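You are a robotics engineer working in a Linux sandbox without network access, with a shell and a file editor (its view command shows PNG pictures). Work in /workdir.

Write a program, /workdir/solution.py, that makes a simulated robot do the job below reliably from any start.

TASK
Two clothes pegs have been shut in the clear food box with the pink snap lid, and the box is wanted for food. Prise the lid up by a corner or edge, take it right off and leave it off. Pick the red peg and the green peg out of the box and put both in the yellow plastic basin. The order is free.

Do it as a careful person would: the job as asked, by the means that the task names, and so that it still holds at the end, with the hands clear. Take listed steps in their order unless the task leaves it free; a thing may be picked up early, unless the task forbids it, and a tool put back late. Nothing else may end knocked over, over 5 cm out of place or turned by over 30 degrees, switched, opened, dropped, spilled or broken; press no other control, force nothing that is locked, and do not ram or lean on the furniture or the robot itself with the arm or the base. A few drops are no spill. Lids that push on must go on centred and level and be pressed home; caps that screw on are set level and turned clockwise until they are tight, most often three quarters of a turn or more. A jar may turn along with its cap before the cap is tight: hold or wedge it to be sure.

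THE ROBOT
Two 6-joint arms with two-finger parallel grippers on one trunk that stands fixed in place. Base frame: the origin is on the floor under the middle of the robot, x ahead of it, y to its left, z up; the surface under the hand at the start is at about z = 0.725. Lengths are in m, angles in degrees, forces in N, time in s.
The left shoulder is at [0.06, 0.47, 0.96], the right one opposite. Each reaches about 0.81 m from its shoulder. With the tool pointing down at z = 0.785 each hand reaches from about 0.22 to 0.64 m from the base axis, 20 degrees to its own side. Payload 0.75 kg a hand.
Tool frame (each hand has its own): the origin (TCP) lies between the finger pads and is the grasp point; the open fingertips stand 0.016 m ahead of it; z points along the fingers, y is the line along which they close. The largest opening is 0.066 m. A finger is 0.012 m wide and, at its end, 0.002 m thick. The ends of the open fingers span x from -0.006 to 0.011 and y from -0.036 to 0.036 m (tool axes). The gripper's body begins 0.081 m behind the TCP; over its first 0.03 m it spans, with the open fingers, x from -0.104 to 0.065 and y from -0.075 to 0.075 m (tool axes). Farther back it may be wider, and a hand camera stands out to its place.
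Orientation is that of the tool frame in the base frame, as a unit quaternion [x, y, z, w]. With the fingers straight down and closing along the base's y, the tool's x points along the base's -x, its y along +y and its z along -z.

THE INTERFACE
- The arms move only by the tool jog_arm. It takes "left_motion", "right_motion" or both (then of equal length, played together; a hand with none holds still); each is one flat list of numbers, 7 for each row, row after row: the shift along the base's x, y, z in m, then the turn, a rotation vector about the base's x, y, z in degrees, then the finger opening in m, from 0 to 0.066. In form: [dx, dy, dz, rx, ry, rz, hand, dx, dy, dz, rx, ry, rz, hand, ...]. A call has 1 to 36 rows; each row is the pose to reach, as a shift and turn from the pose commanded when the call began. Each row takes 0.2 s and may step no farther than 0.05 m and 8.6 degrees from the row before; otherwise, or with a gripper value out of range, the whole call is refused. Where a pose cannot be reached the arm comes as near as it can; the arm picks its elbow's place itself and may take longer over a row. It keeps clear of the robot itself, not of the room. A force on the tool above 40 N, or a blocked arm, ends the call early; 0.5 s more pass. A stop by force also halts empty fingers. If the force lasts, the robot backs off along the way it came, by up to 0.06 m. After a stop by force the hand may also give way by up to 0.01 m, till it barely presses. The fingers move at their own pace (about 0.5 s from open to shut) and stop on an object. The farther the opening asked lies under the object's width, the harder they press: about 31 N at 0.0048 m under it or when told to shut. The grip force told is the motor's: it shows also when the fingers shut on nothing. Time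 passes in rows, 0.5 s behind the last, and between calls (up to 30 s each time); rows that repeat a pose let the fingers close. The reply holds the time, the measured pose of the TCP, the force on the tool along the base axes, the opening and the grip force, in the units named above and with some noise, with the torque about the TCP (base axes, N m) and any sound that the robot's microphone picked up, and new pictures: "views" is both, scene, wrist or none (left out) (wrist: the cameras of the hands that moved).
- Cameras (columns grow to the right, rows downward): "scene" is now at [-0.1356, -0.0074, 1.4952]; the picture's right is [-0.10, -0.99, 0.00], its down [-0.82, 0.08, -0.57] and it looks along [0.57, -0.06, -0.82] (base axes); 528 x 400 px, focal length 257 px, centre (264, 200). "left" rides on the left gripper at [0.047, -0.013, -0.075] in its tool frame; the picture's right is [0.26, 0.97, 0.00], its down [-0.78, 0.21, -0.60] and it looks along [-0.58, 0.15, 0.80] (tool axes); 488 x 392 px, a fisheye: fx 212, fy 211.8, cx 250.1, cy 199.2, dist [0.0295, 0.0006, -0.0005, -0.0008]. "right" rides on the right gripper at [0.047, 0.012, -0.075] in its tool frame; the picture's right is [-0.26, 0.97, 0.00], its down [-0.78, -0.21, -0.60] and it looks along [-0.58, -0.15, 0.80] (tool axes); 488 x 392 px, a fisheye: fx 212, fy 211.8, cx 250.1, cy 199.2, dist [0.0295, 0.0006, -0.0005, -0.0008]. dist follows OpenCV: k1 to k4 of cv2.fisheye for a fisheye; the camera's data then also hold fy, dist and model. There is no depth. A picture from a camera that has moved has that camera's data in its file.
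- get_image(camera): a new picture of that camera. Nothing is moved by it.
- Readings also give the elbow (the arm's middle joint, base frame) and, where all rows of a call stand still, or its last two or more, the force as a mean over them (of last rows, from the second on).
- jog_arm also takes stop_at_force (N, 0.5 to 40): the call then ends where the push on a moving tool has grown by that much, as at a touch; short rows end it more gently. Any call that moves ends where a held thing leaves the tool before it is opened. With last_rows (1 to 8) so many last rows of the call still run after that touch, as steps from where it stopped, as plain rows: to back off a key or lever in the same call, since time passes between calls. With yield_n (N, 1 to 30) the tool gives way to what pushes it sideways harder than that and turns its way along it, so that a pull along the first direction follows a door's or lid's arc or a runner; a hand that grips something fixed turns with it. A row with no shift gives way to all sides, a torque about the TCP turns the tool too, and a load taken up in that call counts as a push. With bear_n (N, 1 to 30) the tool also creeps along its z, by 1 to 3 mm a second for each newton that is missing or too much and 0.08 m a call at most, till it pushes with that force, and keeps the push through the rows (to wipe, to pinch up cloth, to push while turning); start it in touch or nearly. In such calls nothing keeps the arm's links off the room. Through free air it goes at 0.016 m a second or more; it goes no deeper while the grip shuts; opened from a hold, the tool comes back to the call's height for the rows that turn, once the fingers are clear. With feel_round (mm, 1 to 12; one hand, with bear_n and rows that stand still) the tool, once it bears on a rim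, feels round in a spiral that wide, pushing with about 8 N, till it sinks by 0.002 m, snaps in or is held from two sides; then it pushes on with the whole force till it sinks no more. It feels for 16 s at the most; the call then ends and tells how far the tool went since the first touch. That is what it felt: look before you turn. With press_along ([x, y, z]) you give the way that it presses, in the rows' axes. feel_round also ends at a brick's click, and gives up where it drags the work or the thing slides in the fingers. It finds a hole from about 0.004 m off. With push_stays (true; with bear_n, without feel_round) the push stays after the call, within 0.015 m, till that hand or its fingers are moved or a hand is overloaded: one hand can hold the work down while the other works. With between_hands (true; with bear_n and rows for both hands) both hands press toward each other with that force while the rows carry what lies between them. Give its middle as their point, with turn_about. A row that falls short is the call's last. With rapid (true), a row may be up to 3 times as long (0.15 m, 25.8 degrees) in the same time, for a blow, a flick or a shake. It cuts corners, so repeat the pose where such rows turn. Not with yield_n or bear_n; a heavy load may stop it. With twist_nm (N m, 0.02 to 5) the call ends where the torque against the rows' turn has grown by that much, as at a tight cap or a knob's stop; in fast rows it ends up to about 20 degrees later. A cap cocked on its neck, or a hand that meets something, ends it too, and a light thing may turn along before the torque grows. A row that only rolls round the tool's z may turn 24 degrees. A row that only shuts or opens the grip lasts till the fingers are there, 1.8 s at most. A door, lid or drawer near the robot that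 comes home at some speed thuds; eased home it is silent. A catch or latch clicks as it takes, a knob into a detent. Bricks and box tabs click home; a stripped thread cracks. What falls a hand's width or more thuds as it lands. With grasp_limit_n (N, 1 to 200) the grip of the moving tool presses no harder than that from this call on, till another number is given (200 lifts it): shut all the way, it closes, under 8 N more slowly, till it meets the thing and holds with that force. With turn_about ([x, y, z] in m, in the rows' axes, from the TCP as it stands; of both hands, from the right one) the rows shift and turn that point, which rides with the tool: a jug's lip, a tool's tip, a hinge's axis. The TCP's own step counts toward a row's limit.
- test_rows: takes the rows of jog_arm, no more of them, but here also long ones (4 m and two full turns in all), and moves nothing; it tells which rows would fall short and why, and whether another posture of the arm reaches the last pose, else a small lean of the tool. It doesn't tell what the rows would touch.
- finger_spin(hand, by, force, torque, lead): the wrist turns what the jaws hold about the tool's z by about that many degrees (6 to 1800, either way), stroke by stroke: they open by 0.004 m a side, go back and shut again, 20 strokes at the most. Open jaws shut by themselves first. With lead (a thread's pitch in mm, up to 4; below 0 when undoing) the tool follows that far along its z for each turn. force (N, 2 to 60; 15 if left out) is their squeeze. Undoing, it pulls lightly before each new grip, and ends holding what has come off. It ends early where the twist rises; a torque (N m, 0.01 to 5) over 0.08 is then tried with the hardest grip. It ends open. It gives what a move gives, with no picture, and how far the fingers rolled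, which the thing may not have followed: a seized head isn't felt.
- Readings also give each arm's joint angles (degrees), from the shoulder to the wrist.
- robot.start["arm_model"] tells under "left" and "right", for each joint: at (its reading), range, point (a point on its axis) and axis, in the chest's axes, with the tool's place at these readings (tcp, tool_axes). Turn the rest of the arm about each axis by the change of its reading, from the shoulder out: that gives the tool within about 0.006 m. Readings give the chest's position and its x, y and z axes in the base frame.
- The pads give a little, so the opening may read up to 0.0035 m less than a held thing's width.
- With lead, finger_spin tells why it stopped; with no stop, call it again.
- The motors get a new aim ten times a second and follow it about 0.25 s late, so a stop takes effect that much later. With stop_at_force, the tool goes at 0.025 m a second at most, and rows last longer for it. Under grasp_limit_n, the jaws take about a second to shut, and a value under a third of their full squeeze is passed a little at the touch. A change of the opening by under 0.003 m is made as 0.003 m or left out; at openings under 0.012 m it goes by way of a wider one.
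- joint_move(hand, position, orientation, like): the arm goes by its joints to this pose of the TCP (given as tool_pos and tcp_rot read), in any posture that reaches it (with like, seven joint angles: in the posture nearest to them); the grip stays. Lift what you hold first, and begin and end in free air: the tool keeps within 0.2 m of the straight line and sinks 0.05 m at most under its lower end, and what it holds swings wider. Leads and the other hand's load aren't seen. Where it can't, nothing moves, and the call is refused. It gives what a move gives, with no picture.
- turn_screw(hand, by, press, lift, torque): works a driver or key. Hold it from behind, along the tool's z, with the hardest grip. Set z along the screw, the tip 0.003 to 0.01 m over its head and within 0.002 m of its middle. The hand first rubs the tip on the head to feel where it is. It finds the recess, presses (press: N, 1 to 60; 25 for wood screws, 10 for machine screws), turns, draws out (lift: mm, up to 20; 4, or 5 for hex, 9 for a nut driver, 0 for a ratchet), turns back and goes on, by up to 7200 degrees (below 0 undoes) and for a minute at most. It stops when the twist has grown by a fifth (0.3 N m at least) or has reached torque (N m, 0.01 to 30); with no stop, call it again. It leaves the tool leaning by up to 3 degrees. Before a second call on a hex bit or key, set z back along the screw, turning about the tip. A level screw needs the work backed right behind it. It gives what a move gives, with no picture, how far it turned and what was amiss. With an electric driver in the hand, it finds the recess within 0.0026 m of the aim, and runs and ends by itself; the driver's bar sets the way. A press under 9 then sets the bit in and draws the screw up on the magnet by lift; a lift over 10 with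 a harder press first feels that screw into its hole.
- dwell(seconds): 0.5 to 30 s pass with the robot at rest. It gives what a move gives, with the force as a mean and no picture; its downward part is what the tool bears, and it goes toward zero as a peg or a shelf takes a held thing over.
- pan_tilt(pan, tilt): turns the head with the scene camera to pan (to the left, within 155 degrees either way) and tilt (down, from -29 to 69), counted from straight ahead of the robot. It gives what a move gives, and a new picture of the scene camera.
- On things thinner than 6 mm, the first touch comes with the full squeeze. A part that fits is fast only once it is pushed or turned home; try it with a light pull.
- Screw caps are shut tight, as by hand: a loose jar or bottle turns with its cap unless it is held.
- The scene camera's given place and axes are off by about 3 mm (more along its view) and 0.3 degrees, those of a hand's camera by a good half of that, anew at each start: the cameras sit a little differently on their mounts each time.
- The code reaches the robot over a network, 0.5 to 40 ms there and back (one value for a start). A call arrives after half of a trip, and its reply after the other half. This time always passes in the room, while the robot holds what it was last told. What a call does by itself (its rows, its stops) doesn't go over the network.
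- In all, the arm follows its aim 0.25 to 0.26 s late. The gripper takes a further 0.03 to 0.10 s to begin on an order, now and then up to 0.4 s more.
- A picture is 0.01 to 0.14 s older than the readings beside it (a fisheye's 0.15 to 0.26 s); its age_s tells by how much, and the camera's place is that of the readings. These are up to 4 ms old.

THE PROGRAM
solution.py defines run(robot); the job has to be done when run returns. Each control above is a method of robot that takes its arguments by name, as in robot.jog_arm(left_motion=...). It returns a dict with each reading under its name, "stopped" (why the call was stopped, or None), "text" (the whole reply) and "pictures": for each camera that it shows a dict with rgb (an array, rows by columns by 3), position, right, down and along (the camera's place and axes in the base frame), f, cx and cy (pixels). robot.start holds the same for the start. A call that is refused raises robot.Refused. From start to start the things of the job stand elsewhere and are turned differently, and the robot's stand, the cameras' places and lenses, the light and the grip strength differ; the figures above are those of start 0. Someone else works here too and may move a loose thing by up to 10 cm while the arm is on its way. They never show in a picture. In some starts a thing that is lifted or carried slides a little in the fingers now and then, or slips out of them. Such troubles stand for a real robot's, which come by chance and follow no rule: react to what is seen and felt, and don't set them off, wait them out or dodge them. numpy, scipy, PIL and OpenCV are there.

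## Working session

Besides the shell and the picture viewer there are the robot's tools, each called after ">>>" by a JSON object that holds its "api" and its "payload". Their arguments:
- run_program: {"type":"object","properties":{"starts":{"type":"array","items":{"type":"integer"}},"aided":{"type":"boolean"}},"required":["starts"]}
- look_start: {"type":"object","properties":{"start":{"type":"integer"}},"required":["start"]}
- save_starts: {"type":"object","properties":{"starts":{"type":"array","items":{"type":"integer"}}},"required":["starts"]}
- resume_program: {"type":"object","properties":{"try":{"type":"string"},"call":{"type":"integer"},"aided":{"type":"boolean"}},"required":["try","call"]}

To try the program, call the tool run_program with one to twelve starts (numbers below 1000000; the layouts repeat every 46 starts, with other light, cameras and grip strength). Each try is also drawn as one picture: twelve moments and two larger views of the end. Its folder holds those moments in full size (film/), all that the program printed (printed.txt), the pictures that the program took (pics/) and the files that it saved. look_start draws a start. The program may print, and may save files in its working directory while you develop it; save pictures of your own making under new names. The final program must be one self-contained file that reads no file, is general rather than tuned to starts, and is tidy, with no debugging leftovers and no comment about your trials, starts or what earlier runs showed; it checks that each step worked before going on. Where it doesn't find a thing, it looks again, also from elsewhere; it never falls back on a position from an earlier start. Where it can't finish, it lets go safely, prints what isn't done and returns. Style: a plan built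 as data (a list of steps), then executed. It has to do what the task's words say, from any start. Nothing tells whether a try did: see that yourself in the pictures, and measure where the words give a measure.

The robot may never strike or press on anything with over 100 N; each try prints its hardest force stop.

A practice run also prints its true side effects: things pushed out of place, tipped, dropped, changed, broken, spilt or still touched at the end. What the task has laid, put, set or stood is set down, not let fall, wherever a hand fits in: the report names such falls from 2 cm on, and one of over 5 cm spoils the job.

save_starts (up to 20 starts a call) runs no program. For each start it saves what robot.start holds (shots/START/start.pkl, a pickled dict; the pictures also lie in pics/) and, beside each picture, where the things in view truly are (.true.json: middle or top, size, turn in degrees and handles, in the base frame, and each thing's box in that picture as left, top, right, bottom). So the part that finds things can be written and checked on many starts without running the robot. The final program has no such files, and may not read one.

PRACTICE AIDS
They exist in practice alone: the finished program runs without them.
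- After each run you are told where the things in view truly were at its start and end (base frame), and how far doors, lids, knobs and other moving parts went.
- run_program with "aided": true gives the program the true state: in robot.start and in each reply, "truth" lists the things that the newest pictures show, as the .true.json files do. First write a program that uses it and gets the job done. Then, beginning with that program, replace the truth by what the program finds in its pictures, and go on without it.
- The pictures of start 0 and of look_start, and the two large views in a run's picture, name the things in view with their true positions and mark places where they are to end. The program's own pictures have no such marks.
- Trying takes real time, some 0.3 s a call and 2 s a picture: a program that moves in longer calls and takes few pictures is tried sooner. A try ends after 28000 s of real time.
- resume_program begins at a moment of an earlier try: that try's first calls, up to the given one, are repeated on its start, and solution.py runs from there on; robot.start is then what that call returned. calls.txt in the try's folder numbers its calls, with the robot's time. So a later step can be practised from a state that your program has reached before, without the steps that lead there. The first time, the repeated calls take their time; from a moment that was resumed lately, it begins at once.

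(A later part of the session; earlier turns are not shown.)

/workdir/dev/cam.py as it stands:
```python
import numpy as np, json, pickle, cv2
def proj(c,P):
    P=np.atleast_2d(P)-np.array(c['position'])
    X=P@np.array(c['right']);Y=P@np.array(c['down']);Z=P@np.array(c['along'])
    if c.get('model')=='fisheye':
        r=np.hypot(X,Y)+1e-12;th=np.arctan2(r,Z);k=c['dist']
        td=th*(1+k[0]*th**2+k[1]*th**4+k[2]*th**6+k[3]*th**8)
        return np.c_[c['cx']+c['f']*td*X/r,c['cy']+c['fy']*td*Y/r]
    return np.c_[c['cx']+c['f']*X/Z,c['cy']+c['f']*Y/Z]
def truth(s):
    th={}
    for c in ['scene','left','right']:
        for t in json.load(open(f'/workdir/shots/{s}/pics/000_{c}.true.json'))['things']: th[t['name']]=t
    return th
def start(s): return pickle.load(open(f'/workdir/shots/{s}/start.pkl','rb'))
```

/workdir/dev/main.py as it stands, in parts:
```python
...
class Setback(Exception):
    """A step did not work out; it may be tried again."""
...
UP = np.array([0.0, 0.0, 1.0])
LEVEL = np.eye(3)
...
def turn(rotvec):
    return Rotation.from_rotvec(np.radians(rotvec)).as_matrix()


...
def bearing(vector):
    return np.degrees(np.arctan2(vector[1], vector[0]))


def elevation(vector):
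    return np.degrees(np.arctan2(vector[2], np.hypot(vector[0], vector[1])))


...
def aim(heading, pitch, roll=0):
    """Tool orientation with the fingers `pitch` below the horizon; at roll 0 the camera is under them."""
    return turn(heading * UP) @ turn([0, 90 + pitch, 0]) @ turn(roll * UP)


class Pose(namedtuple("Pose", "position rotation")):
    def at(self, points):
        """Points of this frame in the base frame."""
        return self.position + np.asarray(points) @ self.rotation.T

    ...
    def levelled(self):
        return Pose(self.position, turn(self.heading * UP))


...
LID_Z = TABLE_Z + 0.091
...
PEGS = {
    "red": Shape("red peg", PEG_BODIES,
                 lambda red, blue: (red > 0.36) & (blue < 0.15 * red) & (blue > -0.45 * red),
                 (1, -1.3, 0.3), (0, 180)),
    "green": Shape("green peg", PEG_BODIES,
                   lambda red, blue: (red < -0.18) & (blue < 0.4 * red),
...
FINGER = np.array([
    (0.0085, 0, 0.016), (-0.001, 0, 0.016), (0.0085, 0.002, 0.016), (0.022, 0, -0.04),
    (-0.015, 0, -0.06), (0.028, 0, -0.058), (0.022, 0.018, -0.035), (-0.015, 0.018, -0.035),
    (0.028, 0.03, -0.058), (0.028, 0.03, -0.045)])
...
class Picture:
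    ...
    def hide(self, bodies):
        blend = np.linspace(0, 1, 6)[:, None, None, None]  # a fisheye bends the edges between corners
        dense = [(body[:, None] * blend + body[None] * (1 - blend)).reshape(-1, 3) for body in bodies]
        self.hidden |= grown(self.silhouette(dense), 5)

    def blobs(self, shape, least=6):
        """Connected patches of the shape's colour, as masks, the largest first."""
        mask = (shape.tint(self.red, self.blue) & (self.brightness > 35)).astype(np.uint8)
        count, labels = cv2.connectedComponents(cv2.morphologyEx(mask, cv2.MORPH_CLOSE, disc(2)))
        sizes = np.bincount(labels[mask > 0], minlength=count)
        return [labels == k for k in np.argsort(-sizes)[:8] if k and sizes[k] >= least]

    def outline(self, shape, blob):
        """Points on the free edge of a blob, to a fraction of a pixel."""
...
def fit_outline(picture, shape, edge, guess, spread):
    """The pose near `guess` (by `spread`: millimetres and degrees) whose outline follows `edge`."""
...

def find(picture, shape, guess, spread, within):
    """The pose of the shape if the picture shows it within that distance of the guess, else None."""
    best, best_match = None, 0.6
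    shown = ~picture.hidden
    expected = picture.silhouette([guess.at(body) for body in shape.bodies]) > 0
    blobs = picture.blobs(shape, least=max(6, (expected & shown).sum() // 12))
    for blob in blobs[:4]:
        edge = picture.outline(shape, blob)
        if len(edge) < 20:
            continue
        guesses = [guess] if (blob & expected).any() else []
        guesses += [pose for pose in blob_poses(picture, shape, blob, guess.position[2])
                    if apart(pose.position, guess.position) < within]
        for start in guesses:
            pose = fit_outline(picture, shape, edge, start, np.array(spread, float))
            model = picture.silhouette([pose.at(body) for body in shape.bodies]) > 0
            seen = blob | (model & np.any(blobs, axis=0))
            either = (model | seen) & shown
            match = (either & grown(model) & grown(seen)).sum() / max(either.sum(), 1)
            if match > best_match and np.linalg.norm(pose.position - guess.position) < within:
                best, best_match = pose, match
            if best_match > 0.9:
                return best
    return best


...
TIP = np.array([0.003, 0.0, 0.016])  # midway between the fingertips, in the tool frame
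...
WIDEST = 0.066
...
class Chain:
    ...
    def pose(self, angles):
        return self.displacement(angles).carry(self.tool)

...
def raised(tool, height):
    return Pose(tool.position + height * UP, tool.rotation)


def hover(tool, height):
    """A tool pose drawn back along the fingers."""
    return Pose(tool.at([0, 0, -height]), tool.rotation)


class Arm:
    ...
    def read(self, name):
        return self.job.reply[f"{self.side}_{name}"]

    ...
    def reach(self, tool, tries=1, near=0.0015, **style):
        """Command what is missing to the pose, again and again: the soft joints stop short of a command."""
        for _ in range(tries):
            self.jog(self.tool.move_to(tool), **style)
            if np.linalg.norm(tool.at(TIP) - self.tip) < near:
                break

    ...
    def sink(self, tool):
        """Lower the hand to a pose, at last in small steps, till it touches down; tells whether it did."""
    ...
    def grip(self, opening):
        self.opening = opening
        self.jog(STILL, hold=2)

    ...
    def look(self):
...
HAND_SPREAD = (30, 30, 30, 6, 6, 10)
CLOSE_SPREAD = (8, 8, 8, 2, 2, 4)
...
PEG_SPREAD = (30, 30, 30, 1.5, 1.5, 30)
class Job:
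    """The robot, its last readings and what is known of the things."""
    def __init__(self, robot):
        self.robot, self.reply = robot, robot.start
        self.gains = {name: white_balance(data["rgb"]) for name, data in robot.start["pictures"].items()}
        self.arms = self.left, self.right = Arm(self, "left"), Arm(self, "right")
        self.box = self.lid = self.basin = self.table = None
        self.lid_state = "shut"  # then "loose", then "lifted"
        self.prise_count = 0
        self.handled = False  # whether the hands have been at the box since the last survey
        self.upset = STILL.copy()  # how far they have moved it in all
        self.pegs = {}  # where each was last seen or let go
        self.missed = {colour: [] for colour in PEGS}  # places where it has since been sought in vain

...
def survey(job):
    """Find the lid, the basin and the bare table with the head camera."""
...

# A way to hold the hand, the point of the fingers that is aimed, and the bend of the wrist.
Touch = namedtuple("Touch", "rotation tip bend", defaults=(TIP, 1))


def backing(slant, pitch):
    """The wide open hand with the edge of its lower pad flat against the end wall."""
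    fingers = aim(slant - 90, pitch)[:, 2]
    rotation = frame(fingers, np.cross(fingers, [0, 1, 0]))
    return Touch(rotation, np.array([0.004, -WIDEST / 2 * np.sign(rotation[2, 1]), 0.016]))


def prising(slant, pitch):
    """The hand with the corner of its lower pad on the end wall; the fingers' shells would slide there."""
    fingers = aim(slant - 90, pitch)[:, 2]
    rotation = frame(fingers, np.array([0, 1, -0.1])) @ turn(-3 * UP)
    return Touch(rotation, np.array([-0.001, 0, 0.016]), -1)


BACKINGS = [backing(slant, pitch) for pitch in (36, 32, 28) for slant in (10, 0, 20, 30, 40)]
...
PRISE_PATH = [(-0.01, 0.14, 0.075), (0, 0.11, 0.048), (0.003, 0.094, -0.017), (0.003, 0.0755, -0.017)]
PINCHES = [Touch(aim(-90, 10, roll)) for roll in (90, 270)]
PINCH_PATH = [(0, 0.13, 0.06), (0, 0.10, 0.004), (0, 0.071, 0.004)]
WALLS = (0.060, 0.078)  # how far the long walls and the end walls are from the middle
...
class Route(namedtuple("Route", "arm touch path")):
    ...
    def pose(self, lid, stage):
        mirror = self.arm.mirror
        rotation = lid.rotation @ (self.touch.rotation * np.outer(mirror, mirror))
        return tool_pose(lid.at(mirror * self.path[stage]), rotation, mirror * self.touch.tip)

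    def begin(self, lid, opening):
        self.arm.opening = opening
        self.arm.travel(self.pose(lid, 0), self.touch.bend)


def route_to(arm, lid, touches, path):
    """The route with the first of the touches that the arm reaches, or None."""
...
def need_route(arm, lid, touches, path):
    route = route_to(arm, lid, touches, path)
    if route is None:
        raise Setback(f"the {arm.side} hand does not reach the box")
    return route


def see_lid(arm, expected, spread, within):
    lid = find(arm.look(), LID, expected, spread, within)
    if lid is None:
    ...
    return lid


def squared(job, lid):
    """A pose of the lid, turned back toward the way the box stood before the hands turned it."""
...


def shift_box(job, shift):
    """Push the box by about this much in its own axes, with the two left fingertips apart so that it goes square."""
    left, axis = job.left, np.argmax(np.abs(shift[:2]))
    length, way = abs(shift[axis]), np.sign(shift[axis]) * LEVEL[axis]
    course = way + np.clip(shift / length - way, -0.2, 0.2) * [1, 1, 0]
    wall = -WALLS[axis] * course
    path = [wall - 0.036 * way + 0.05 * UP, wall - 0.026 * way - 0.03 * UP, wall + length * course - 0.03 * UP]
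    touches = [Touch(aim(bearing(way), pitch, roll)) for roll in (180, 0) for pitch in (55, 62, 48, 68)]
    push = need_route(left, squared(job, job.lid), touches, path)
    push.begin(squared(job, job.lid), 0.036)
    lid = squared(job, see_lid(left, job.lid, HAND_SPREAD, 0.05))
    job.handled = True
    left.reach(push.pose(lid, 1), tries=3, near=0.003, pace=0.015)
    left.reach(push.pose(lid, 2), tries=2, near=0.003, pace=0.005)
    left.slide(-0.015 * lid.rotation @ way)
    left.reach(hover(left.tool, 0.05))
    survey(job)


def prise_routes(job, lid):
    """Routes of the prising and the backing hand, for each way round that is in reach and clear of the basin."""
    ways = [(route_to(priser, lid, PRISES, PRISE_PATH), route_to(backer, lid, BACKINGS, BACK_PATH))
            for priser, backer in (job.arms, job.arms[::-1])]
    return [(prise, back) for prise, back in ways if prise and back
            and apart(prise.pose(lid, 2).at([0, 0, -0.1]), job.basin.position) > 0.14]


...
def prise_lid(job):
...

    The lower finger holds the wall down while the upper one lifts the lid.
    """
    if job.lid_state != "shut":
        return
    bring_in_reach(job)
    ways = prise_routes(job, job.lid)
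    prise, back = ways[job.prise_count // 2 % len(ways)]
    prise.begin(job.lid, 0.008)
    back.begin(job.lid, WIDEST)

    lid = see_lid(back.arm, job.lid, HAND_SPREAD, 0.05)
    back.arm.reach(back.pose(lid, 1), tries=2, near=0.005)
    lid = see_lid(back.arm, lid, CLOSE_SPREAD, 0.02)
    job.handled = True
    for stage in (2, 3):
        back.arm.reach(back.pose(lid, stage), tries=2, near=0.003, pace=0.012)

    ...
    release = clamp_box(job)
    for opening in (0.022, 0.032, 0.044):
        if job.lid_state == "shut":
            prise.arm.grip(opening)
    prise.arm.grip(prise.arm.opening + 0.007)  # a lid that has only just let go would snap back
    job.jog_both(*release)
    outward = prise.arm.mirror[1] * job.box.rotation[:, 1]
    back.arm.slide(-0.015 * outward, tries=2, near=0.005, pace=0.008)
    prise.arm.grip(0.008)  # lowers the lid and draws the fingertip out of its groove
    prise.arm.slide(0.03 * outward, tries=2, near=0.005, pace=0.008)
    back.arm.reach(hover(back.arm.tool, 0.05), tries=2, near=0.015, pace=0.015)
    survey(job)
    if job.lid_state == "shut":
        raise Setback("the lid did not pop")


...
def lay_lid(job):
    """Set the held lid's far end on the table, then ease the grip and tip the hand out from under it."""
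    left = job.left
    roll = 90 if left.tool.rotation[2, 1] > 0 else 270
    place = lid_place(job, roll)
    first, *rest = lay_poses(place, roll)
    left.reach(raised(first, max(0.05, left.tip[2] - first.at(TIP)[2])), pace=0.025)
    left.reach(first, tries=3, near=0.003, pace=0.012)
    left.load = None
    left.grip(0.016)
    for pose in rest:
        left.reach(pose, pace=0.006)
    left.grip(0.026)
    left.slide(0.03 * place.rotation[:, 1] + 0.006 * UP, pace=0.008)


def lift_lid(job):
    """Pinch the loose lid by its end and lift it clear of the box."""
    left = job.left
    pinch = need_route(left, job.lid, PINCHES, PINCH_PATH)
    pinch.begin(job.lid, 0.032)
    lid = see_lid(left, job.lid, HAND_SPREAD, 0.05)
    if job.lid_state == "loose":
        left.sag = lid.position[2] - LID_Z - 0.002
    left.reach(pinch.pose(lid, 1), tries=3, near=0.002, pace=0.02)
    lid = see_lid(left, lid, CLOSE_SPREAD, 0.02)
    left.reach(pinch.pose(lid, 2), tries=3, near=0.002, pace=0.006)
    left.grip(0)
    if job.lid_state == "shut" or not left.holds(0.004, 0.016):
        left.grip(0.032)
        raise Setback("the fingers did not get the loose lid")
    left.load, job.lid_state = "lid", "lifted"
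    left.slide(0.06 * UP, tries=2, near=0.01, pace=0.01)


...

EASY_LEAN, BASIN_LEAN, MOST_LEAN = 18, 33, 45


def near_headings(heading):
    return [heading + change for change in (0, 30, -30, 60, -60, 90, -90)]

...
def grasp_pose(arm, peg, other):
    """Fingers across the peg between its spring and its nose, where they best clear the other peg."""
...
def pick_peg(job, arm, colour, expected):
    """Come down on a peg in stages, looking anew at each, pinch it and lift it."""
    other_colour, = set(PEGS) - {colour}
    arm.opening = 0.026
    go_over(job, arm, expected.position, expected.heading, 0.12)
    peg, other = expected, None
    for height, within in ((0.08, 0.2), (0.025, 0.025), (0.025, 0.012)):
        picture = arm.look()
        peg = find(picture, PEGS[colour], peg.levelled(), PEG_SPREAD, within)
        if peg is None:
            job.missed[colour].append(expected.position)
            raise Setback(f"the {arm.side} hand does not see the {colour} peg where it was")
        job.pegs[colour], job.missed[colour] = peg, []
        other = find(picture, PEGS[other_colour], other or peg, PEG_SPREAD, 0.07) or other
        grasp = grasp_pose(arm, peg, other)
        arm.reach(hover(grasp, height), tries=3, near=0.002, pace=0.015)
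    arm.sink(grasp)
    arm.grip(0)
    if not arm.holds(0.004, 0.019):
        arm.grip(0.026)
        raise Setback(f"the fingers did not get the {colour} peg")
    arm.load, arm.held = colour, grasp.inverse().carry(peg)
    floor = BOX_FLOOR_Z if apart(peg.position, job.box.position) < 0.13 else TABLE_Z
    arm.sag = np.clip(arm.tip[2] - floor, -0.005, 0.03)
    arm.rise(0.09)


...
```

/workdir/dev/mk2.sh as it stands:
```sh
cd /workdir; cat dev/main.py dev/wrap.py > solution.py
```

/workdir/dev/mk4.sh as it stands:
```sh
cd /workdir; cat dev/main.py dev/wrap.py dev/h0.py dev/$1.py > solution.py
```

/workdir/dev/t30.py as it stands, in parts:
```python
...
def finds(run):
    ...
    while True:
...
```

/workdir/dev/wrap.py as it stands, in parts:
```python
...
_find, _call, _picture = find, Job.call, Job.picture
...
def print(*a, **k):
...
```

View /tmp/a.png

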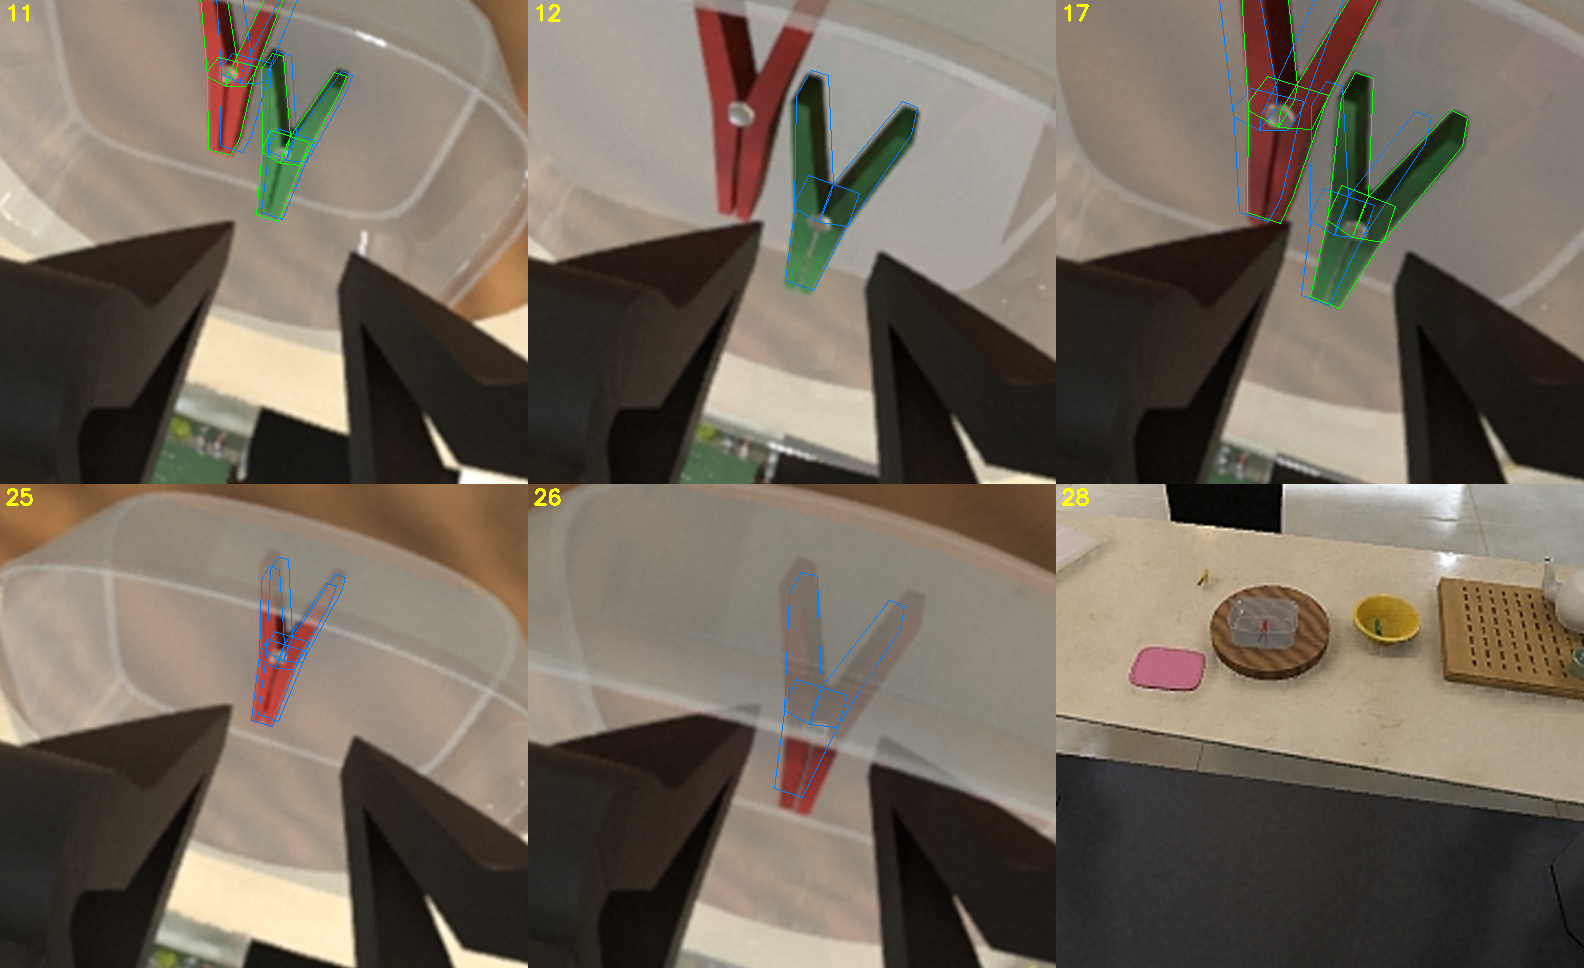

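```bash
cd /workdir && cat > dev/t42.py <<'E'
import sys,pickle,numpy as np,cv2
sys.path.insert(0,'dev')
from main import *
import main
def load(d,n):
    P=pickle.load(open(f'{d}/p{n:02d}.pkl','rb')); pic=Picture(P['pic'],P['gains']); s=P['name']; R=P['read']
    tool=Pose(np.array(R[s+'_tool_pos']),Rotation.from_quat(R[s+'_tcp_rot']).as_matrix())
    finger=FINGER+[0,R[s+'_opening']/2,0]
    pic.hide([tool.at(finger*[1,k,1]) for k in (-1,1)])
    F=[]
    with open(d+'/finds.pkl','rb') as f:
        while True:
            try: x=pickle.load(f)
            except EOFError: break
            if x['n']==n: F.append(x)
    return P,pic,tool,F
if __name__=='__main__':
    d=sys.argv[1]
    SH={s.name:s for s in PEGS.values()}
    ims=[]
    for n in map(int,sys.argv[2:]):
        P,pic,tool,F=load(d,n); f=F[0]; sh=SH[f['shape']]
        print(n,'fingers',tool.rotation[:,2].round(2),'lean',round(90+elevation(tool.rotation[:,2]),1),'q',P['read'][P['name']+'_joint angles'])
        g=Pose(*f['guess']); blobs=pic.blobs(sh,25)
        im=cv2.resize(P['pic']['rgb'],None,fx=3,fy=3,interpolation=cv2.INTER_NEAREST)[...,::-1].copy()
        for b in blobs[:2]:
            e=pic.outline(sh,b)
            if len(e)>=20:
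                p=fit_outline(pic,sh,e,g,np.array(f['spread'],float))
                print('  blob',b.sum(),len(e),(1000*(p.position-g.position)).round(1),f['within'])
            for x,y in e: cv2.circle(im,(int(3*x+1.5),int(3*y+1.5)),1,(255,255,0),-1)
        ims.append(im[60:720,450:1000])
    cv2.imwrite('/tmp/a.png',np.hstack(ims))
E
python3 dev/t42.py runs/084_start253 12 24 25; grep -E "PIC.*left|FIND.*peg|^put" runs/084_start273/log.txt | cut -c1-120 | sed -n 5,60p
```

```text
12 fingers [ 0.49 -0.15 -0.86] lean 30.7 q [35.4, 51.4, 0.0, 64.7, -15.6, 35.6, 46.3]
  blob 1889 216 [14.6 -0.3 -6.7] 0.012
  blob 739 43 [-16.2 -16.2  68.3] 0.012
24 fingers [ 0.43 -0.15 -0.89] lean 27.4 q [40.0, 35.5, 0.0, 73.8, -13.0, 45.6, 48.6]
  blob 511 116 [-12.6  17.2 -19.8] 0.2
25 fingers [ 0.39 -0.14 -0.91] lean 24.2 q [37.6, 42.7, 0.0, 71.3, -10.8, 43.5, 43.9]
  blob 701 128 [ 3.9 -1.9  0.2] 0.025
  blob 61 24 [-66.5  67.5  47.5] 0.025
  PIC #10 left box [512, 38, 789] 91 0 | peg [504, 33, 769] 91 0 | basin [675, -225, 751] -137 0 | peg [527, 54, 769] 91
   FIND #10 green peg ([535, 60, 767], [-0.2, 0.3, 0.4], 'moved', [18, 18, -4]) 0.1
   FIND #10 red peg ([513, 38, 761], [-0.2, -0.0, 0.2], 'moved', [-21, -22, -7]) 0.3
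  PIC #11 left box [512, 38, 789] 91 0 | peg [504, 33, 769] 91 0 | basin [675, -225, 751] -137 0 | peg [527, 54, 769] 91
   FIND #11 green peg ([532, 58, 766], [-0.5, -0.4, 0.2], 'moved', [-2, -1, -2]) 0.1
   FIND #11 red peg ([506, 37, 765], [-1.8, -0.2, -0.4], 'moved', [-7, -1, 4]) 0.1
  PIC #12 left box [510, 42, 789] 89 0 | peg [502, 37, 769] 89 0 | basin [675, -225, 751] -137 0 | peg [526, 57, 769] 89
   FIND #12 green peg ([529, 60, 768], [3.2, -0.6, -2.1], 'moved', [-4, 1, 2]) 0.6
   FIND #12 red peg ([503, 39, 766], [-2.7, -0.6, -2.4], 'moved', [-3, 2, 1]) 0.2
   FIND #13 green peg ([313, 5, 728], [0.7, 0.4, 4.2], 'moved', [-2, 1, -10]) 0.1
   FIND #13 red peg None 0.0
   FIND #14 green peg ([314, 5, 729], [0.9, 0.6, 4.2], 'moved', [1, 0, 1]) 0.1
   FIND #14 red peg None 0.0
   FIND #15 green peg ([314, 5, 730], [0.5, 0.9, 4.4], 'moved', [0, 0, 1]) 0.1
   FIND #15 red peg None 0.0
  PIC #19 left box [513, 42, 789] 89 0 | peg [505, 36, 769] 89 0 | basin [673, -225, 751] -137 0 | peg [673, -217, 734] 
   FIND #19 red peg ([515, 42, 761], [-0.1, -0.1, -1.8], 'moved', [-1, 0, -10]) 0.3
   FIND #19 green peg None 0.0
  PIC #20 left box [513, 42, 789] 89 0 | peg [505, 36, 769] 89 0 | basin [673, -225, 751] -137 0 | peg [673, -217, 734] 
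   FIND #20 red peg ([517, 39, 759], [-0.0, -0.8, -1.8], 'moved', [1, -2, -2]) 0.2
   FIND #20 green peg None 0.0
  PIC #21 left box [513, 42, 789] 89 0 | peg [505, 36, 769] 89 0 | basin [673, -225, 751] -137 0 | peg [673, -217, 734] 
   FIND #21 red peg None 0.4
put the red peg in the basin: the left hand does not see the red peg where it was
   FIND #28 red peg None 0.0
put the red peg in the basin: the right hand does not see the red peg where it was
  PIC #34 left box [513, 42, 789] 89 0 | peg [505, 37, 769] 89 0 | basin [673, -225, 751] -137 0 | peg [673, -217, 734] 
   FIND #34 red peg ([518, 40, 758], [-0.1, -0.1, -1.7], 'moved', [1, 1, -1]) 0.3
   FIND #34 green peg None 0.0
  PIC #35 left box [513, 42, 789] 89 0 | peg [505, 37, 769] 89 0 | basin [673, -225, 751] -137 0 | peg [673, -217, 734] 
   FIND #35 red peg ([515, 40, 760], [-0.0, -0.7, -2.0], 'moved', [-2, -1, 2]) 0.2
   FIND #35 green peg None 0.0
  PIC #36 left box [513, 42, 789] 89 0 | peg [505, 37, 769] 89 0 | basin [673, -225, 751] -137 0 | peg [673, -217, 734] 
   FIND #36 red peg None 0.3
put the red peg in the basin: the left hand does not see the red peg where it was
   FIND #43 red peg None 0.0
put the red peg in the basin: the right hand does not see the red peg where it was
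  PIC #49 left box [513, 42, 789] 89 0 | peg [505, 37, 769] 89 0 | basin [673, -225, 751] -137 0 | peg [673, -217, 734] 
   FIND #49 red peg ([516, 41, 760], [-0.0, -0.1, -1.9], 'moved', [1, 1, -1]) 0.4
   FIND #49 green peg None 0.0
  PIC #50 left box [513, 42, 789] 89 0 | peg [505, 37, 769] 89 0 | basin [673, -225, 751] -137 0 | peg [673, -217, 734] 
   FIND #50 red peg ([516, 40, 760], [0.1, -0.7, -1.8], 'moved', [0, -1, 0]) 0.3
   FIND #50 green peg None 0.0
  PIC #51 left box [513, 42, 789] 89 0 | peg [505, 37, 769] 89 0 | basin [673, -225, 751] -137 0 | peg [673, -217, 734] 
   FIND #51 red peg ([516, 39, 761], [0.6, -1.8, -2.0], 'moved', [0, -1, 1]) 0.4
   FIND #51 green peg None 0.0
   FIND #52 red peg ([308, 5, 727], [0.9, 0.4, 1.5], 'moved', [-8, 1, -8]) 0.1
   FIND #52 green peg None 0.0
   FIND #53 red peg ([309, 5, 728], [1.3, 0.6, 1.6], 'moved', [1, 0, 1]) 0.1
   FIND #53 green peg None 0.0
   FIND #54 red peg ([309, 5, 729], [0.1, 0.9, 1.8], 'moved', [1, 0, 1]) 0.1
   FIND #54 green peg None 0.0
```

View /tmp/a.png

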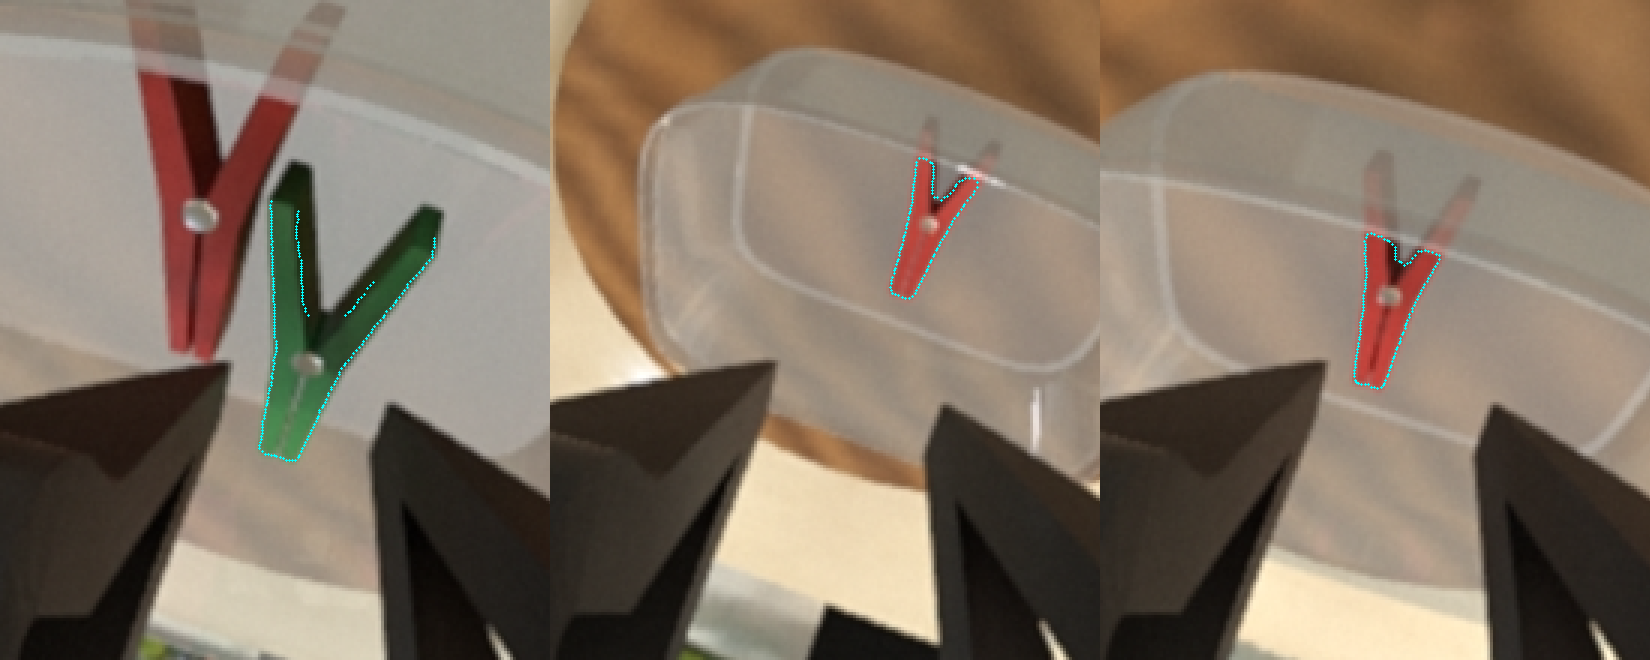

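```bash
cd /workdir && cp dev/main.py dev/main_v9.py && python3 - <<'E'
s=open('dev/main.py').read()
def rep(a,b,n=1):
    global s
    assert s.count(a)==n,(a,s.count(a))
    s=s.replace(a,b)
# find: least match
rep('''def find(picture, shape, guess, spread, within):
    """The pose of the shape if the picture shows it within that distance of the guess, else None."""
    best, best_match = None, 0.6
''','''def find(picture, shape, guess, spread, within, share=0.6):
    """The pose of the shape if the picture shows that share of it so near the guess, else None."""
    best, best_match = None, share
''')
# pushes
old=s[s.index('def shift_box(job, shift):'):s.index('def prise_routes(')]
new='''def push_route(arm, lid, shift, depth):
    """The route of a hand that pushes by this much in the lid's axes, with its fingertips so far under the lid."""
    shift = shift * arm.mirror
    axis = np.argmax(np.abs(shift[:2]))
    length, way = abs(shift[axis]), np.sign(shift[axis]) * LEVEL[axis]
    course = way + np.clip(shift / length - way, -0.2, 0.2) * [1, 1, 0]
    wall = -WALLS[axis] * course - depth * UP
    path = [wall - 0.036 * way + (depth + 0.05) * UP, wall - 0.026 * way,
            wall + length * course, wall + length * course - 0.015 * way]
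    touches = [Touch(aim(bearing(way), pitch, roll)) for roll in (180, 0) for pitch in (55, 62, 48, 68, 42)]
    return route_to(arm, lid, touches, path)


def push(job, shift, depth=0.03):
    """Push the box, if a hand gets behind it, with two fingertips apart so that it goes square."""
    route = next(filter(None, (push_route(arm, squared(job, job.lid), shift, depth) for arm in job.arms)), None)
    if route is None:
        return
    arm = route.arm
    route.begin(squared(job, job.lid), 0.036)
    lid = squared(job, see_lid(arm, job.lid, HAND_SPREAD, 0.05))
    job.handled = True
    arm.reach(route.pose(lid, 1), tries=3, near=0.003, pace=0.015)
    arm.reach(route.pose(lid, 2), tries=2, near=0.003, pace=0.005)
    arm.reach(route.pose(lid, 3))
    arm.reach(hover(arm.tool, 0.05))
    survey(job)


'''
s=s.replace(old,new)
s=s.replace('shift_box(job, ','push(job, ')
rep('''        self.prise_count = 0
''','''        self.prise_count = 0
        self.pinch_missed = False
''')
rep('''    left = job.left
    pinch = need_route(left, job.lid, PINCHES, PINCH_PATH)
''','''    left = job.left
    if job.pinch_missed:  # the lid may have jumped back from the rim, so that its end does not stand out
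        job.pinch_missed = False
        push(job, 0.02 * LEVEL[1], depth=0.003)
    pinch = need_route(left, job.lid, PINCHES, PINCH_PATH)
''')
rep('''    lid = see_lid(left, lid, CLOSE_SPREAD, 0.02)
    left.reach(pinch.pose(lid, 2)''','''    lid = see_lid(left, lid, CLOSE_SPREAD, 0.02)
    job.handled = True
    left.reach(pinch.pose(lid, 2)''')
rep('''        left.grip(0.032)
        raise Setback("the fingers did not get the loose lid")''','''        job.pinch_missed = job.lid_state != "shut"
        left.grip(0.032)
        raise Setback("the fingers did not get the loose lid")''')
# peg looks
old=s[s.index('    peg, other = expected, None\n'):s.index('    arm.sink(grasp)\n')]
new='''    peg, other = expected, None
    for spread, within, share, height in PEG_LOOKS:
        picture = arm.look()
        seen = find(picture, PEGS[colour], peg.levelled(), spread, within, share)
        if seen is None:
            if peg is expected:
                job.missed[colour].append(expected.position)
            raise Setback(f"the {arm.side} hand does not see the {colour} peg where it was")
        peg = job.pegs[colour] = seen
        job.missed[colour] = []
        other = find(picture, PEGS[other_colour], other or peg, PEG_SPREAD, 0.07) or other
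        grasp = grasp_pose(arm, peg, other)
        arm.reach(raised(grasp, height), tries=3, near=0.002, pace=0.015)
'''
s=s.replace(old,new)
rep('''EASY_LEAN, BASIN_LEAN, MOST_LEAN = 18, 33, 45
''','''EASY_LEAN, BASIN_LEAN, MOST_LEAN = 18, 33, 45
# The looks on the way down to a peg: what `find` needs, then the height to go to.
# From low down the box's wall may hide the peg's tails, so the last look hardly changes its height.
PEG_LOOKS = [(PEG_SPREAD, 0.2, 0.5, 0.08), (PEG_SPREAD, 0.03, 0.5, 0.025), ((8, 8, 1, 1, 1, 4), 0.015, 0.2, 0.025)]
''')
open('dev/main.py','w').write(s)
w=open('dev/wrap.py').read()
w=w.replace("def find(picture, shape, guess, spread, within):\n    t = _time.process_time(); pose = _find(picture, shape, guess, spread, within)","def find(picture, shape, guess, spread, within, share=0.6):\n    t = _time.process_time(); pose = _find(picture, shape, guess, spread, within, share)")
open('dev/wrap.py','w').write(w)
E
cat > dev/t43.py <<'E'
import sys,glob,pickle,numpy as np
sys.path.insert(0,'dev')
from main import *
from t42 import load
SH={s.name:s for s in PEGS.values()}
D=[]
for d in sorted(glob.glob('runs/08[234]*')):
    F=[]
    with open(d+'/finds.pkl','rb') as f:
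        while True:
            try: F.append(pickle.load(f))
            except EOFError: break
    for x in F:
        if x['within']!=0.012: continue
        P,pic,tool,_=load(d,x['n']); g=Pose(*x['guess'])
        p=find(pic,SH[x['shape']],g,*PEG_LOOKS[2][:3])
        old=x['pose'] and Pose(*x['pose'])
        dn=p and (1000*(p.position-g.position)).round(1); do=old and (1000*(old.position-g.position)).round(1)
        if p is None or old is None or np.abs(dn-do).max()>2.5: print(d[5:],x['n'],x['shape'],'new',dn,p and round(p.heading-g.heading,1),'old',do)
        else: D.append(dn-do)
print(len(D),np.mean(D,axis=0),np.std(D,axis=0))
E
python3 dev/t43.py
cat > dev/t44.py <<'E'
import sys,numpy as np
sys.path.insert(0,'dev')
from main import *
from cam import truth,start
class R: Refused=RuntimeError
for S in range(46):
    r=R(); r.start=start(S); job=Job(r)
    T={k:np.array(v['centre']) for k,v in truth(S).items()}
    box=T.get('food box',T.get('lid'))
    out=[]
    for dy in (0.01,-0.025):
        lid=Pose(np.r_[box[:2]+[0,dy],LID_Z],LEVEL)
        for sh,dep in ((0.02,0.003),(0.045,0.03)):
            rs=[push_route(a,lid,sh*LEVEL[1],dep) for a in job.arms]
            out.append(''.join(f"{a.side[0]}{-elevation(x.touch.rotation[:,2]):.0f}{'^' if x.touch.rotation[2,0]>0 else 'v'}" for a,x in zip(job.arms,rs) if x) or '---')
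    print(S,box[:2],out)
E
python3 dev/t44.py
```

```text
082_start156 12 green peg new [-0.6  2.5 -0.2] -0.5 old [-3.5  2.5  1.8]
083_start188 15 green peg new [ 3.6 -2.   0.5] -0.4 old [ 1.4 -2.   3.1]
083_start191 12 green peg new [1.3 3.  0.1] 0.2 old [-1.   2.6  2.8]
084_start253 12 green peg new [ 3.8 -0.  -0.2] -0.2 old None
084_start253 17 green peg new [-1.4  4.2  0.9] -2.7 old [-6.4  4.   4.4]
084_start253 26 red peg new [7.4 2.2 0.5] 1.8 old None
084_start253 41 red peg new [9.2 2.9 0.5] 2.9 old None
084_start253 56 red peg new [6.9 1.1 0.4] 0.4 old None
084_start253 71 red peg new [5.1 0.4 0.2] -0.1 old None
084_start254 12 green peg new [ 4.8  1.  -0. ] 0.2 old [2.4 0.7 2.8]
084_start254 15 green peg new [4.4 0.4 0.4] 0.1 old [2.1 0.6 3.3]
084_start254 21 red peg new [3.2 0.1 3.3] 0.2 old [ 1.  -0.   6.8]
084_start254 24 red peg new [4.8 0.1 0.7] 0.1 old [2.8 0.3 3.4]
084_start259 15 green peg new [ 2.9 -0.2  0.3] -0.1 old [ 0.1 -0.4  3.3]
084_start273 21 red peg new [ 2.2 -1.1  0. ] -0.3 old None
084_start273 36 red peg new [ 2.  -1.3 -0.1] -0.2 old None
97 [ 0.37010309  0.02268041 -0.49690722] [0.69670283 0.1079377  0.78536269]
0 [0.45 0.02] ['r55^', 'r55^', 'r55^', 'r55^']
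1 [0.408 0.1  ] ['r55^', 'r55^', 'r55^', 'r55^']
2 [0.4   0.109] ['r55^', 'r55^', 'r55^', 'r55^']
3 [0.486 0.05 ] ['r55^', 'r55^', 'r55^', 'r55^']
4 [0.4   0.079] ['r55^', 'r55^', 'r55^', 'r55^']
5 [0.526 0.15 ] ['---', '---', '---', '---']
6 [0.45  0.191] ['---', '---', 'r48^', '---']
7 [0.394 0.15 ] ['r55^', 'r55^', 'r55^', 'r55^']
8 [0.4   0.294] ['l55^', 'l55^', 'l55^', 'l55^']
9 [0.45  0.095] ['r55^', 'r55^', 'r55^', 'r55^']
10 [0.526 0.1  ] ['---', '---', 'r48^', '---']
11 [0.4   0.236] ['l55^', 'l55^', 'l68^r48^', 'l68^']
12 [0.4   0.246] ['l55^', 'l55^', 'l62^r42^', 'l62^']
13 [0.416 0.05 ] ['r55^', 'r55^', 'r55^', 'r55^']
14 [0.513 0.1  ] ['r42^', '---', 'r55^', 'r48^']
15 [0.45  0.148] ['r48^', '---', 'r55^', 'r55^']
16 [0.4   0.149] ['r55^', 'r55^', 'r55^', 'r55^']
17 [0.539 0.15 ] ['---', '---', '---', '---']
18 [0.554 0.1  ] ['---', '---', '---', '---']
19 [0.4   0.229] ['l62^', 'l62^', 'l68^r48^', 'l68^']
20 [0.501 0.1  ] ['r48^', '---', 'r55^', 'r48^']
21 [0.51 0.15] ['---', '---', 'r42^', '---']
22 [0.477 0.1  ] ['r55^', 'r48^', 'r55^', 'r55^']
23 [0.582 0.1  ] ['---', '---', '---', '---']
24 [0.405 0.15 ] ['r55^', 'r55^', 'r55^', 'r55^']
25 [0.4   0.017] ['r55^', 'r55^', 'r55^', 'r55^']
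26 [0.45  0.086] ['r55^', 'r55^', 'r55^', 'r55^']
27 [0.4   0.184] ['r48^', 'r42^', 'r55^', 'r55^']
28 [0.45  0.236] ['l68^', 'l68^', '---', '---']
29 [0.494 0.1  ] ['r48^', 'r42^', 'r55^', 'r55^']
30 [0.4   0.073] ['r55^', 'r55^', 'r55^', 'r55^']
31 [0.45  0.224] ['---', '---', '---', '---']
32 [0.4   0.223] ['l62^', 'l62^', 'l68vr48^', 'l68v']
33 [0.47 0.1 ] ['r55^', 'r48^', 'r55^', 'r55^']
34 [0.4   0.331] ['l55^', 'l55^', 'l55^', 'l55^']
35 [0.49 0.1 ] ['r55^', 'r42^', 'r55^', 'r55^']
36 [0.4   0.336] ['l55^', 'l55^', 'l55^', 'l55^']
37 [0.462 0.1  ] ['r55^', 'r55^', 'r55^', 'r55^']
38 [0.4   0.275] ['l55^', 'l55^', 'l55^', 'l55^']
39 [0.437 0.15 ] ['r55^', 'r42^', 'r55^', 'r55^']
40 [0.463 0.05 ] ['r55^', 'r55^', 'r55^', 'r55^']
41 [0.486 0.1  ] ['r55^', 'r48^', 'r55^', 'r55^']
42 [0.45  0.163] ['r42^', '---', 'r55^', 'r48^']
43 [0.508 0.05 ] ['r55^', 'r55^', 'r55^', 'r55^']
44 [0.382 0.05 ] ['r55^', 'r55^', 'r55^', 'r55^']
45 [0.45  0.231] ['l68v', 'l68v', '---', '---']
```

```bash
cd /workdir && python3 - <<'E'
s=open('dev/main.py').read()
def rep(a,b,n=1):
    global s
    assert s.count(a)==n,(a,s.count(a))
    s=s.replace(a,b)
rep('''# A way to hold the hand, the point of the fingers that is aimed, and the bend of the wrist.
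Touch = namedtuple("Touch", "rotation tip bend", defaults=(TIP, 1))
''','''# A way to hold the hand and its fingers, the point of them that is aimed, and the bend of the wrist.
Touch = namedtuple("Touch", "rotation opening tip bend", defaults=(TIP, 1))
''')
rep("return Touch(rotation, np.array([0.004,","return Touch(rotation, WIDEST, np.array([0.004,")
rep("return Touch(rotation, np.array([-0.001, 0, 0.016]), -1)","return Touch(rotation, 0.008, np.array([-0.001, 0, 0.016]), -1)")
rep('''PINCHES = [Touch(aim(-90, 10, roll)) for roll in (90, 270)]
''','''PUSHES = [Touch(aim(-90, pitch, roll), 0.036) for roll in (180, 0) for pitch in (55, 62, 48, 68)] + BACKINGS
PINCHES = [Touch(aim(-90, 10, roll), 0.032) for roll in (90, 270)]
''')
rep('''    def begin(self, lid, opening):
        self.arm.opening = opening
''','''    def begin(self, lid):
        self.arm.opening = self.touch.opening
''')
rep('''    touches = [Touch(aim(bearing(way), pitch, roll)) for roll in (180, 0) for pitch in (55, 62, 48, 68, 42)]
''','''    touches = [touch._replace(rotation=turn((bearing(way) + 90) * UP) @ touch.rotation) for touch in PUSHES]
''')
rep("route.begin(squared(job, job.lid), 0.036)","route.begin(squared(job, job.lid))")
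rep("prise.begin(job.lid, 0.008)","prise.begin(job.lid)")
rep("back.begin(job.lid, WIDEST)","back.begin(job.lid)")
rep("pinch.begin(job.lid, 0.032)","pinch.begin(job.lid)")
rep("        left.grip(0.032)\n","        left.grip(pinch.touch.opening)\n")
rep("    prise.arm.grip(0.008)  #","    prise.arm.grip(prise.touch.opening)  #")
rep('''"""Push the box, if a hand gets behind it, with two fingertips apart so that it goes square."""''','''"""Push the box if a hand gets behind it, by choice with two fingertips apart so that it goes square."""''')
open('dev/main.py','w').write(s)
E
python3 dev/t44.py | awk '{printf "%s | ", $0; if (NR%2==0) print ""}'; sh dev/mk2.sh; grep -n "" runs/084_start260/calls.txt | sed -n 40,50p | cut -c1-120
```

```text
0 [0.45 0.02] ['r55^', 'r55^', 'r55^', 'r55^'] | 1 [0.408 0.1  ] ['r55^', 'r55^', 'r55^', 'r55^'] | 
2 [0.4   0.109] ['r55^', 'r55^', 'r55^', 'r55^'] | 3 [0.486 0.05 ] ['r55^', 'r55^', 'r55^', 'r55^'] | 
4 [0.4   0.079] ['r55^', 'r55^', 'r55^', 'r55^'] | 5 [0.526 0.15 ] ['r28^', '---', 'r32^', 'r32^'] | 
6 [0.45  0.191] ['---', '---', 'r48^', 'r28^'] | 7 [0.394 0.15 ] ['r55^', 'r55^', 'r55^', 'r55^'] | 
8 [0.4   0.294] ['l55^', 'l55^', 'l55^', 'l55^'] | 9 [0.45  0.095] ['r55^', 'r55^', 'r55^', 'r55^'] | 
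10 [0.526 0.1  ] ['r32^', 'r32^', 'r48^', 'r36^'] | 11 [0.4   0.236] ['l55^r32^', 'l55^', 'l68^r48^', 'l68^r28^'] | 
12 [0.4   0.246] ['l55^', 'l55^', 'l62^r28^', 'l62^'] | 13 [0.416 0.05 ] ['r55^', 'r55^', 'r55^', 'r55^'] | 
14 [0.513 0.1  ] ['r32^', 'r32^', 'r55^', 'r48^'] | 15 [0.45  0.148] ['r48^', 'r28^', 'r55^', 'r55^'] | 
16 [0.4   0.149] ['r55^', 'r55^', 'r55^', 'r55^'] | 17 [0.539 0.15 ] ['r28^', '---', 'r32^', 'r28^'] | 
18 [0.554 0.1  ] ['r32^', 'r28^', 'r36^', 'r32^'] | 19 [0.4   0.229] ['l62^r36^', 'l62^', 'l68^r48^', 'l68^r28^'] | 
20 [0.501 0.1  ] ['r48^', 'r32^', 'r55^', 'r48^'] | 21 [0.51 0.15] ['r28^', 'r28^', 'r32^', 'r32^'] | 
22 [0.477 0.1  ] ['r55^', 'r48^', 'r55^', 'r55^'] | 23 [0.582 0.1  ] ['r32^', '---', 'r32^', 'r32^'] | 
24 [0.405 0.15 ] ['r55^', 'r55^', 'r55^', 'r55^'] | 25 [0.4   0.017] ['r55^', 'r55^', 'r55^', 'r55^'] | 
26 [0.45  0.086] ['r55^', 'r55^', 'r55^', 'r55^'] | 27 [0.4   0.184] ['r48^', 'r28^', 'r55^', 'r55^'] | 
28 [0.45  0.236] ['l68^', 'l68^', '---', '---'] | 29 [0.494 0.1  ] ['r48^', 'r32^', 'r55^', 'r55^'] | 
30 [0.4   0.073] ['r55^', 'r55^', 'r55^', 'r55^'] | 31 [0.45  0.224] ['---', '---', 'r28^', '---'] | 
32 [0.4   0.223] ['l62^r36^', 'l62^', 'l68vr48^', 'l68vr28^'] | 33 [0.47 0.1 ] ['r55^', 'r48^', 'r55^', 'r55^'] | 
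34 [0.4   0.331] ['l55^', 'l55^', 'l55^', 'l55^'] | 35 [0.49 0.1 ] ['r55^', 'r32^', 'r55^', 'r55^'] | 
36 [0.4   0.336] ['l55^', 'l55^', 'l55^', 'l55^'] | 37 [0.462 0.1  ] ['r55^', 'r55^', 'r55^', 'r55^'] | 
38 [0.4   0.275] ['l55^', 'l55^', 'l55^r32^', 'l55^'] | 39 [0.437 0.15 ] ['r55^', 'r28^', 'r55^', 'r55^'] | 
40 [0.463 0.05 ] ['r55^', 'r55^', 'r55^', 'r55^'] | 41 [0.486 0.1  ] ['r55^', 'r48^', 'r55^', 'r55^'] | 
42 [0.45  0.163] ['r28^', 'r28^', 'r55^', 'r48^'] | 43 [0.508 0.05 ] ['r55^', 'r55^', 'r55^', 'r55^'] | 
44 [0.382 0.05 ] ['r55^', 'r55^', 'r55^', 'r55^'] | 45 [0.45  0.231] ['l68v', 'l68v', '---', '---'] | 
40:40 55.2 s jog_arm
41:41 58.2 s joint_move
42:42 59.1 s jog_arm
43:43 60.2 s pan_tilt
44:44 63.0 s joint_move
45:45 64.1 s jog_arm
46:46 65.1 s jog_arm
47:47 65.1 s get_image
48:48 66.9 s jog_arm
49:49 67.9 s jog_arm
50:50 68.8 s jog_arm
```

```bash
cd /workdir && python3 - <<'E'
s=open('dev/main.py').read()
def rep(a,b,n=1):
    global s
    assert s.count(a)==n,(a,s.count(a))
    s=s.replace(a,b)
rep("def push_route(arm, lid, shift, depth):","def push_route(arm, lid, touch, shift, depth):")
rep('''    touches = [touch._replace(rotation=turn((bearing(way) + 90) * UP) @ touch.rotation) for touch in PUSHES]
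    return route_to(arm, lid, touches, path)
''','''    return route_to(arm, lid, [touch._replace(rotation=turn((bearing(way) + 90) * UP) @ touch.rotation)], path)
''')
rep('''    route = next(filter(None, (push_route(arm, squared(job, job.lid), shift, depth) for arm in job.arms)), None)
''','''    routes = (push_route(arm, squared(job, job.lid), touch, shift, depth) for touch in PUSHES for arm in job.arms)
    route = next(filter(None, routes), None)
''')
rep('''PUSHES = [Touch(aim(-90, pitch, roll), 0.036) for roll in (180, 0) for pitch in (55, 62, 48, 68)] + BACKINGS
''','''PUSHES = [*(Touch(aim(-90, pitch, roll), 0.036) for roll in (180, 0) for pitch in (55, 62, 48, 68)),
          *BACKINGS, *(Touch(aim(-90, pitch, roll), 0.036) for pitch in (76, 84) for roll in (0, 180))]
''')
open('dev/main.py','w').write(s)
t=open('dev/t44.py').read()
t=t.replace("rs=[push_route(a,lid,sh*LEVEL[1],dep) for a in job.arms]","rs=[next(filter(None,(push_route(a,lid,t,sh*LEVEL[1],dep) for t in PUSHES for a in job.arms)),None)]").replace("for a,x in zip(job.arms,rs) if x","for x in rs if x for a in [x.arm]")
open('dev/t44.py','w').write(t)
E
python3 dev/t44.py | grep -E -- "---|l76|l84"; sh dev/mk2.sh
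```

```text
5 [0.526 0.15 ] ['r28^', '---', 'r32^', 'r32^']
6 [0.45  0.191] ['l84v', 'l84v', 'r48^', 'r28^']
17 [0.539 0.15 ] ['r28^', '---', 'r32^', 'r28^']
23 [0.582 0.1  ] ['r32^', '---', 'r32^', 'r32^']
28 [0.45  0.236] ['l68^', 'l68^', 'l84v', 'l84v']
31 [0.45  0.224] ['l76v', 'l76v', 'r28^', 'l84v']
45 [0.45  0.231] ['l68v', 'l68v', 'l84v', 'l84v']
```

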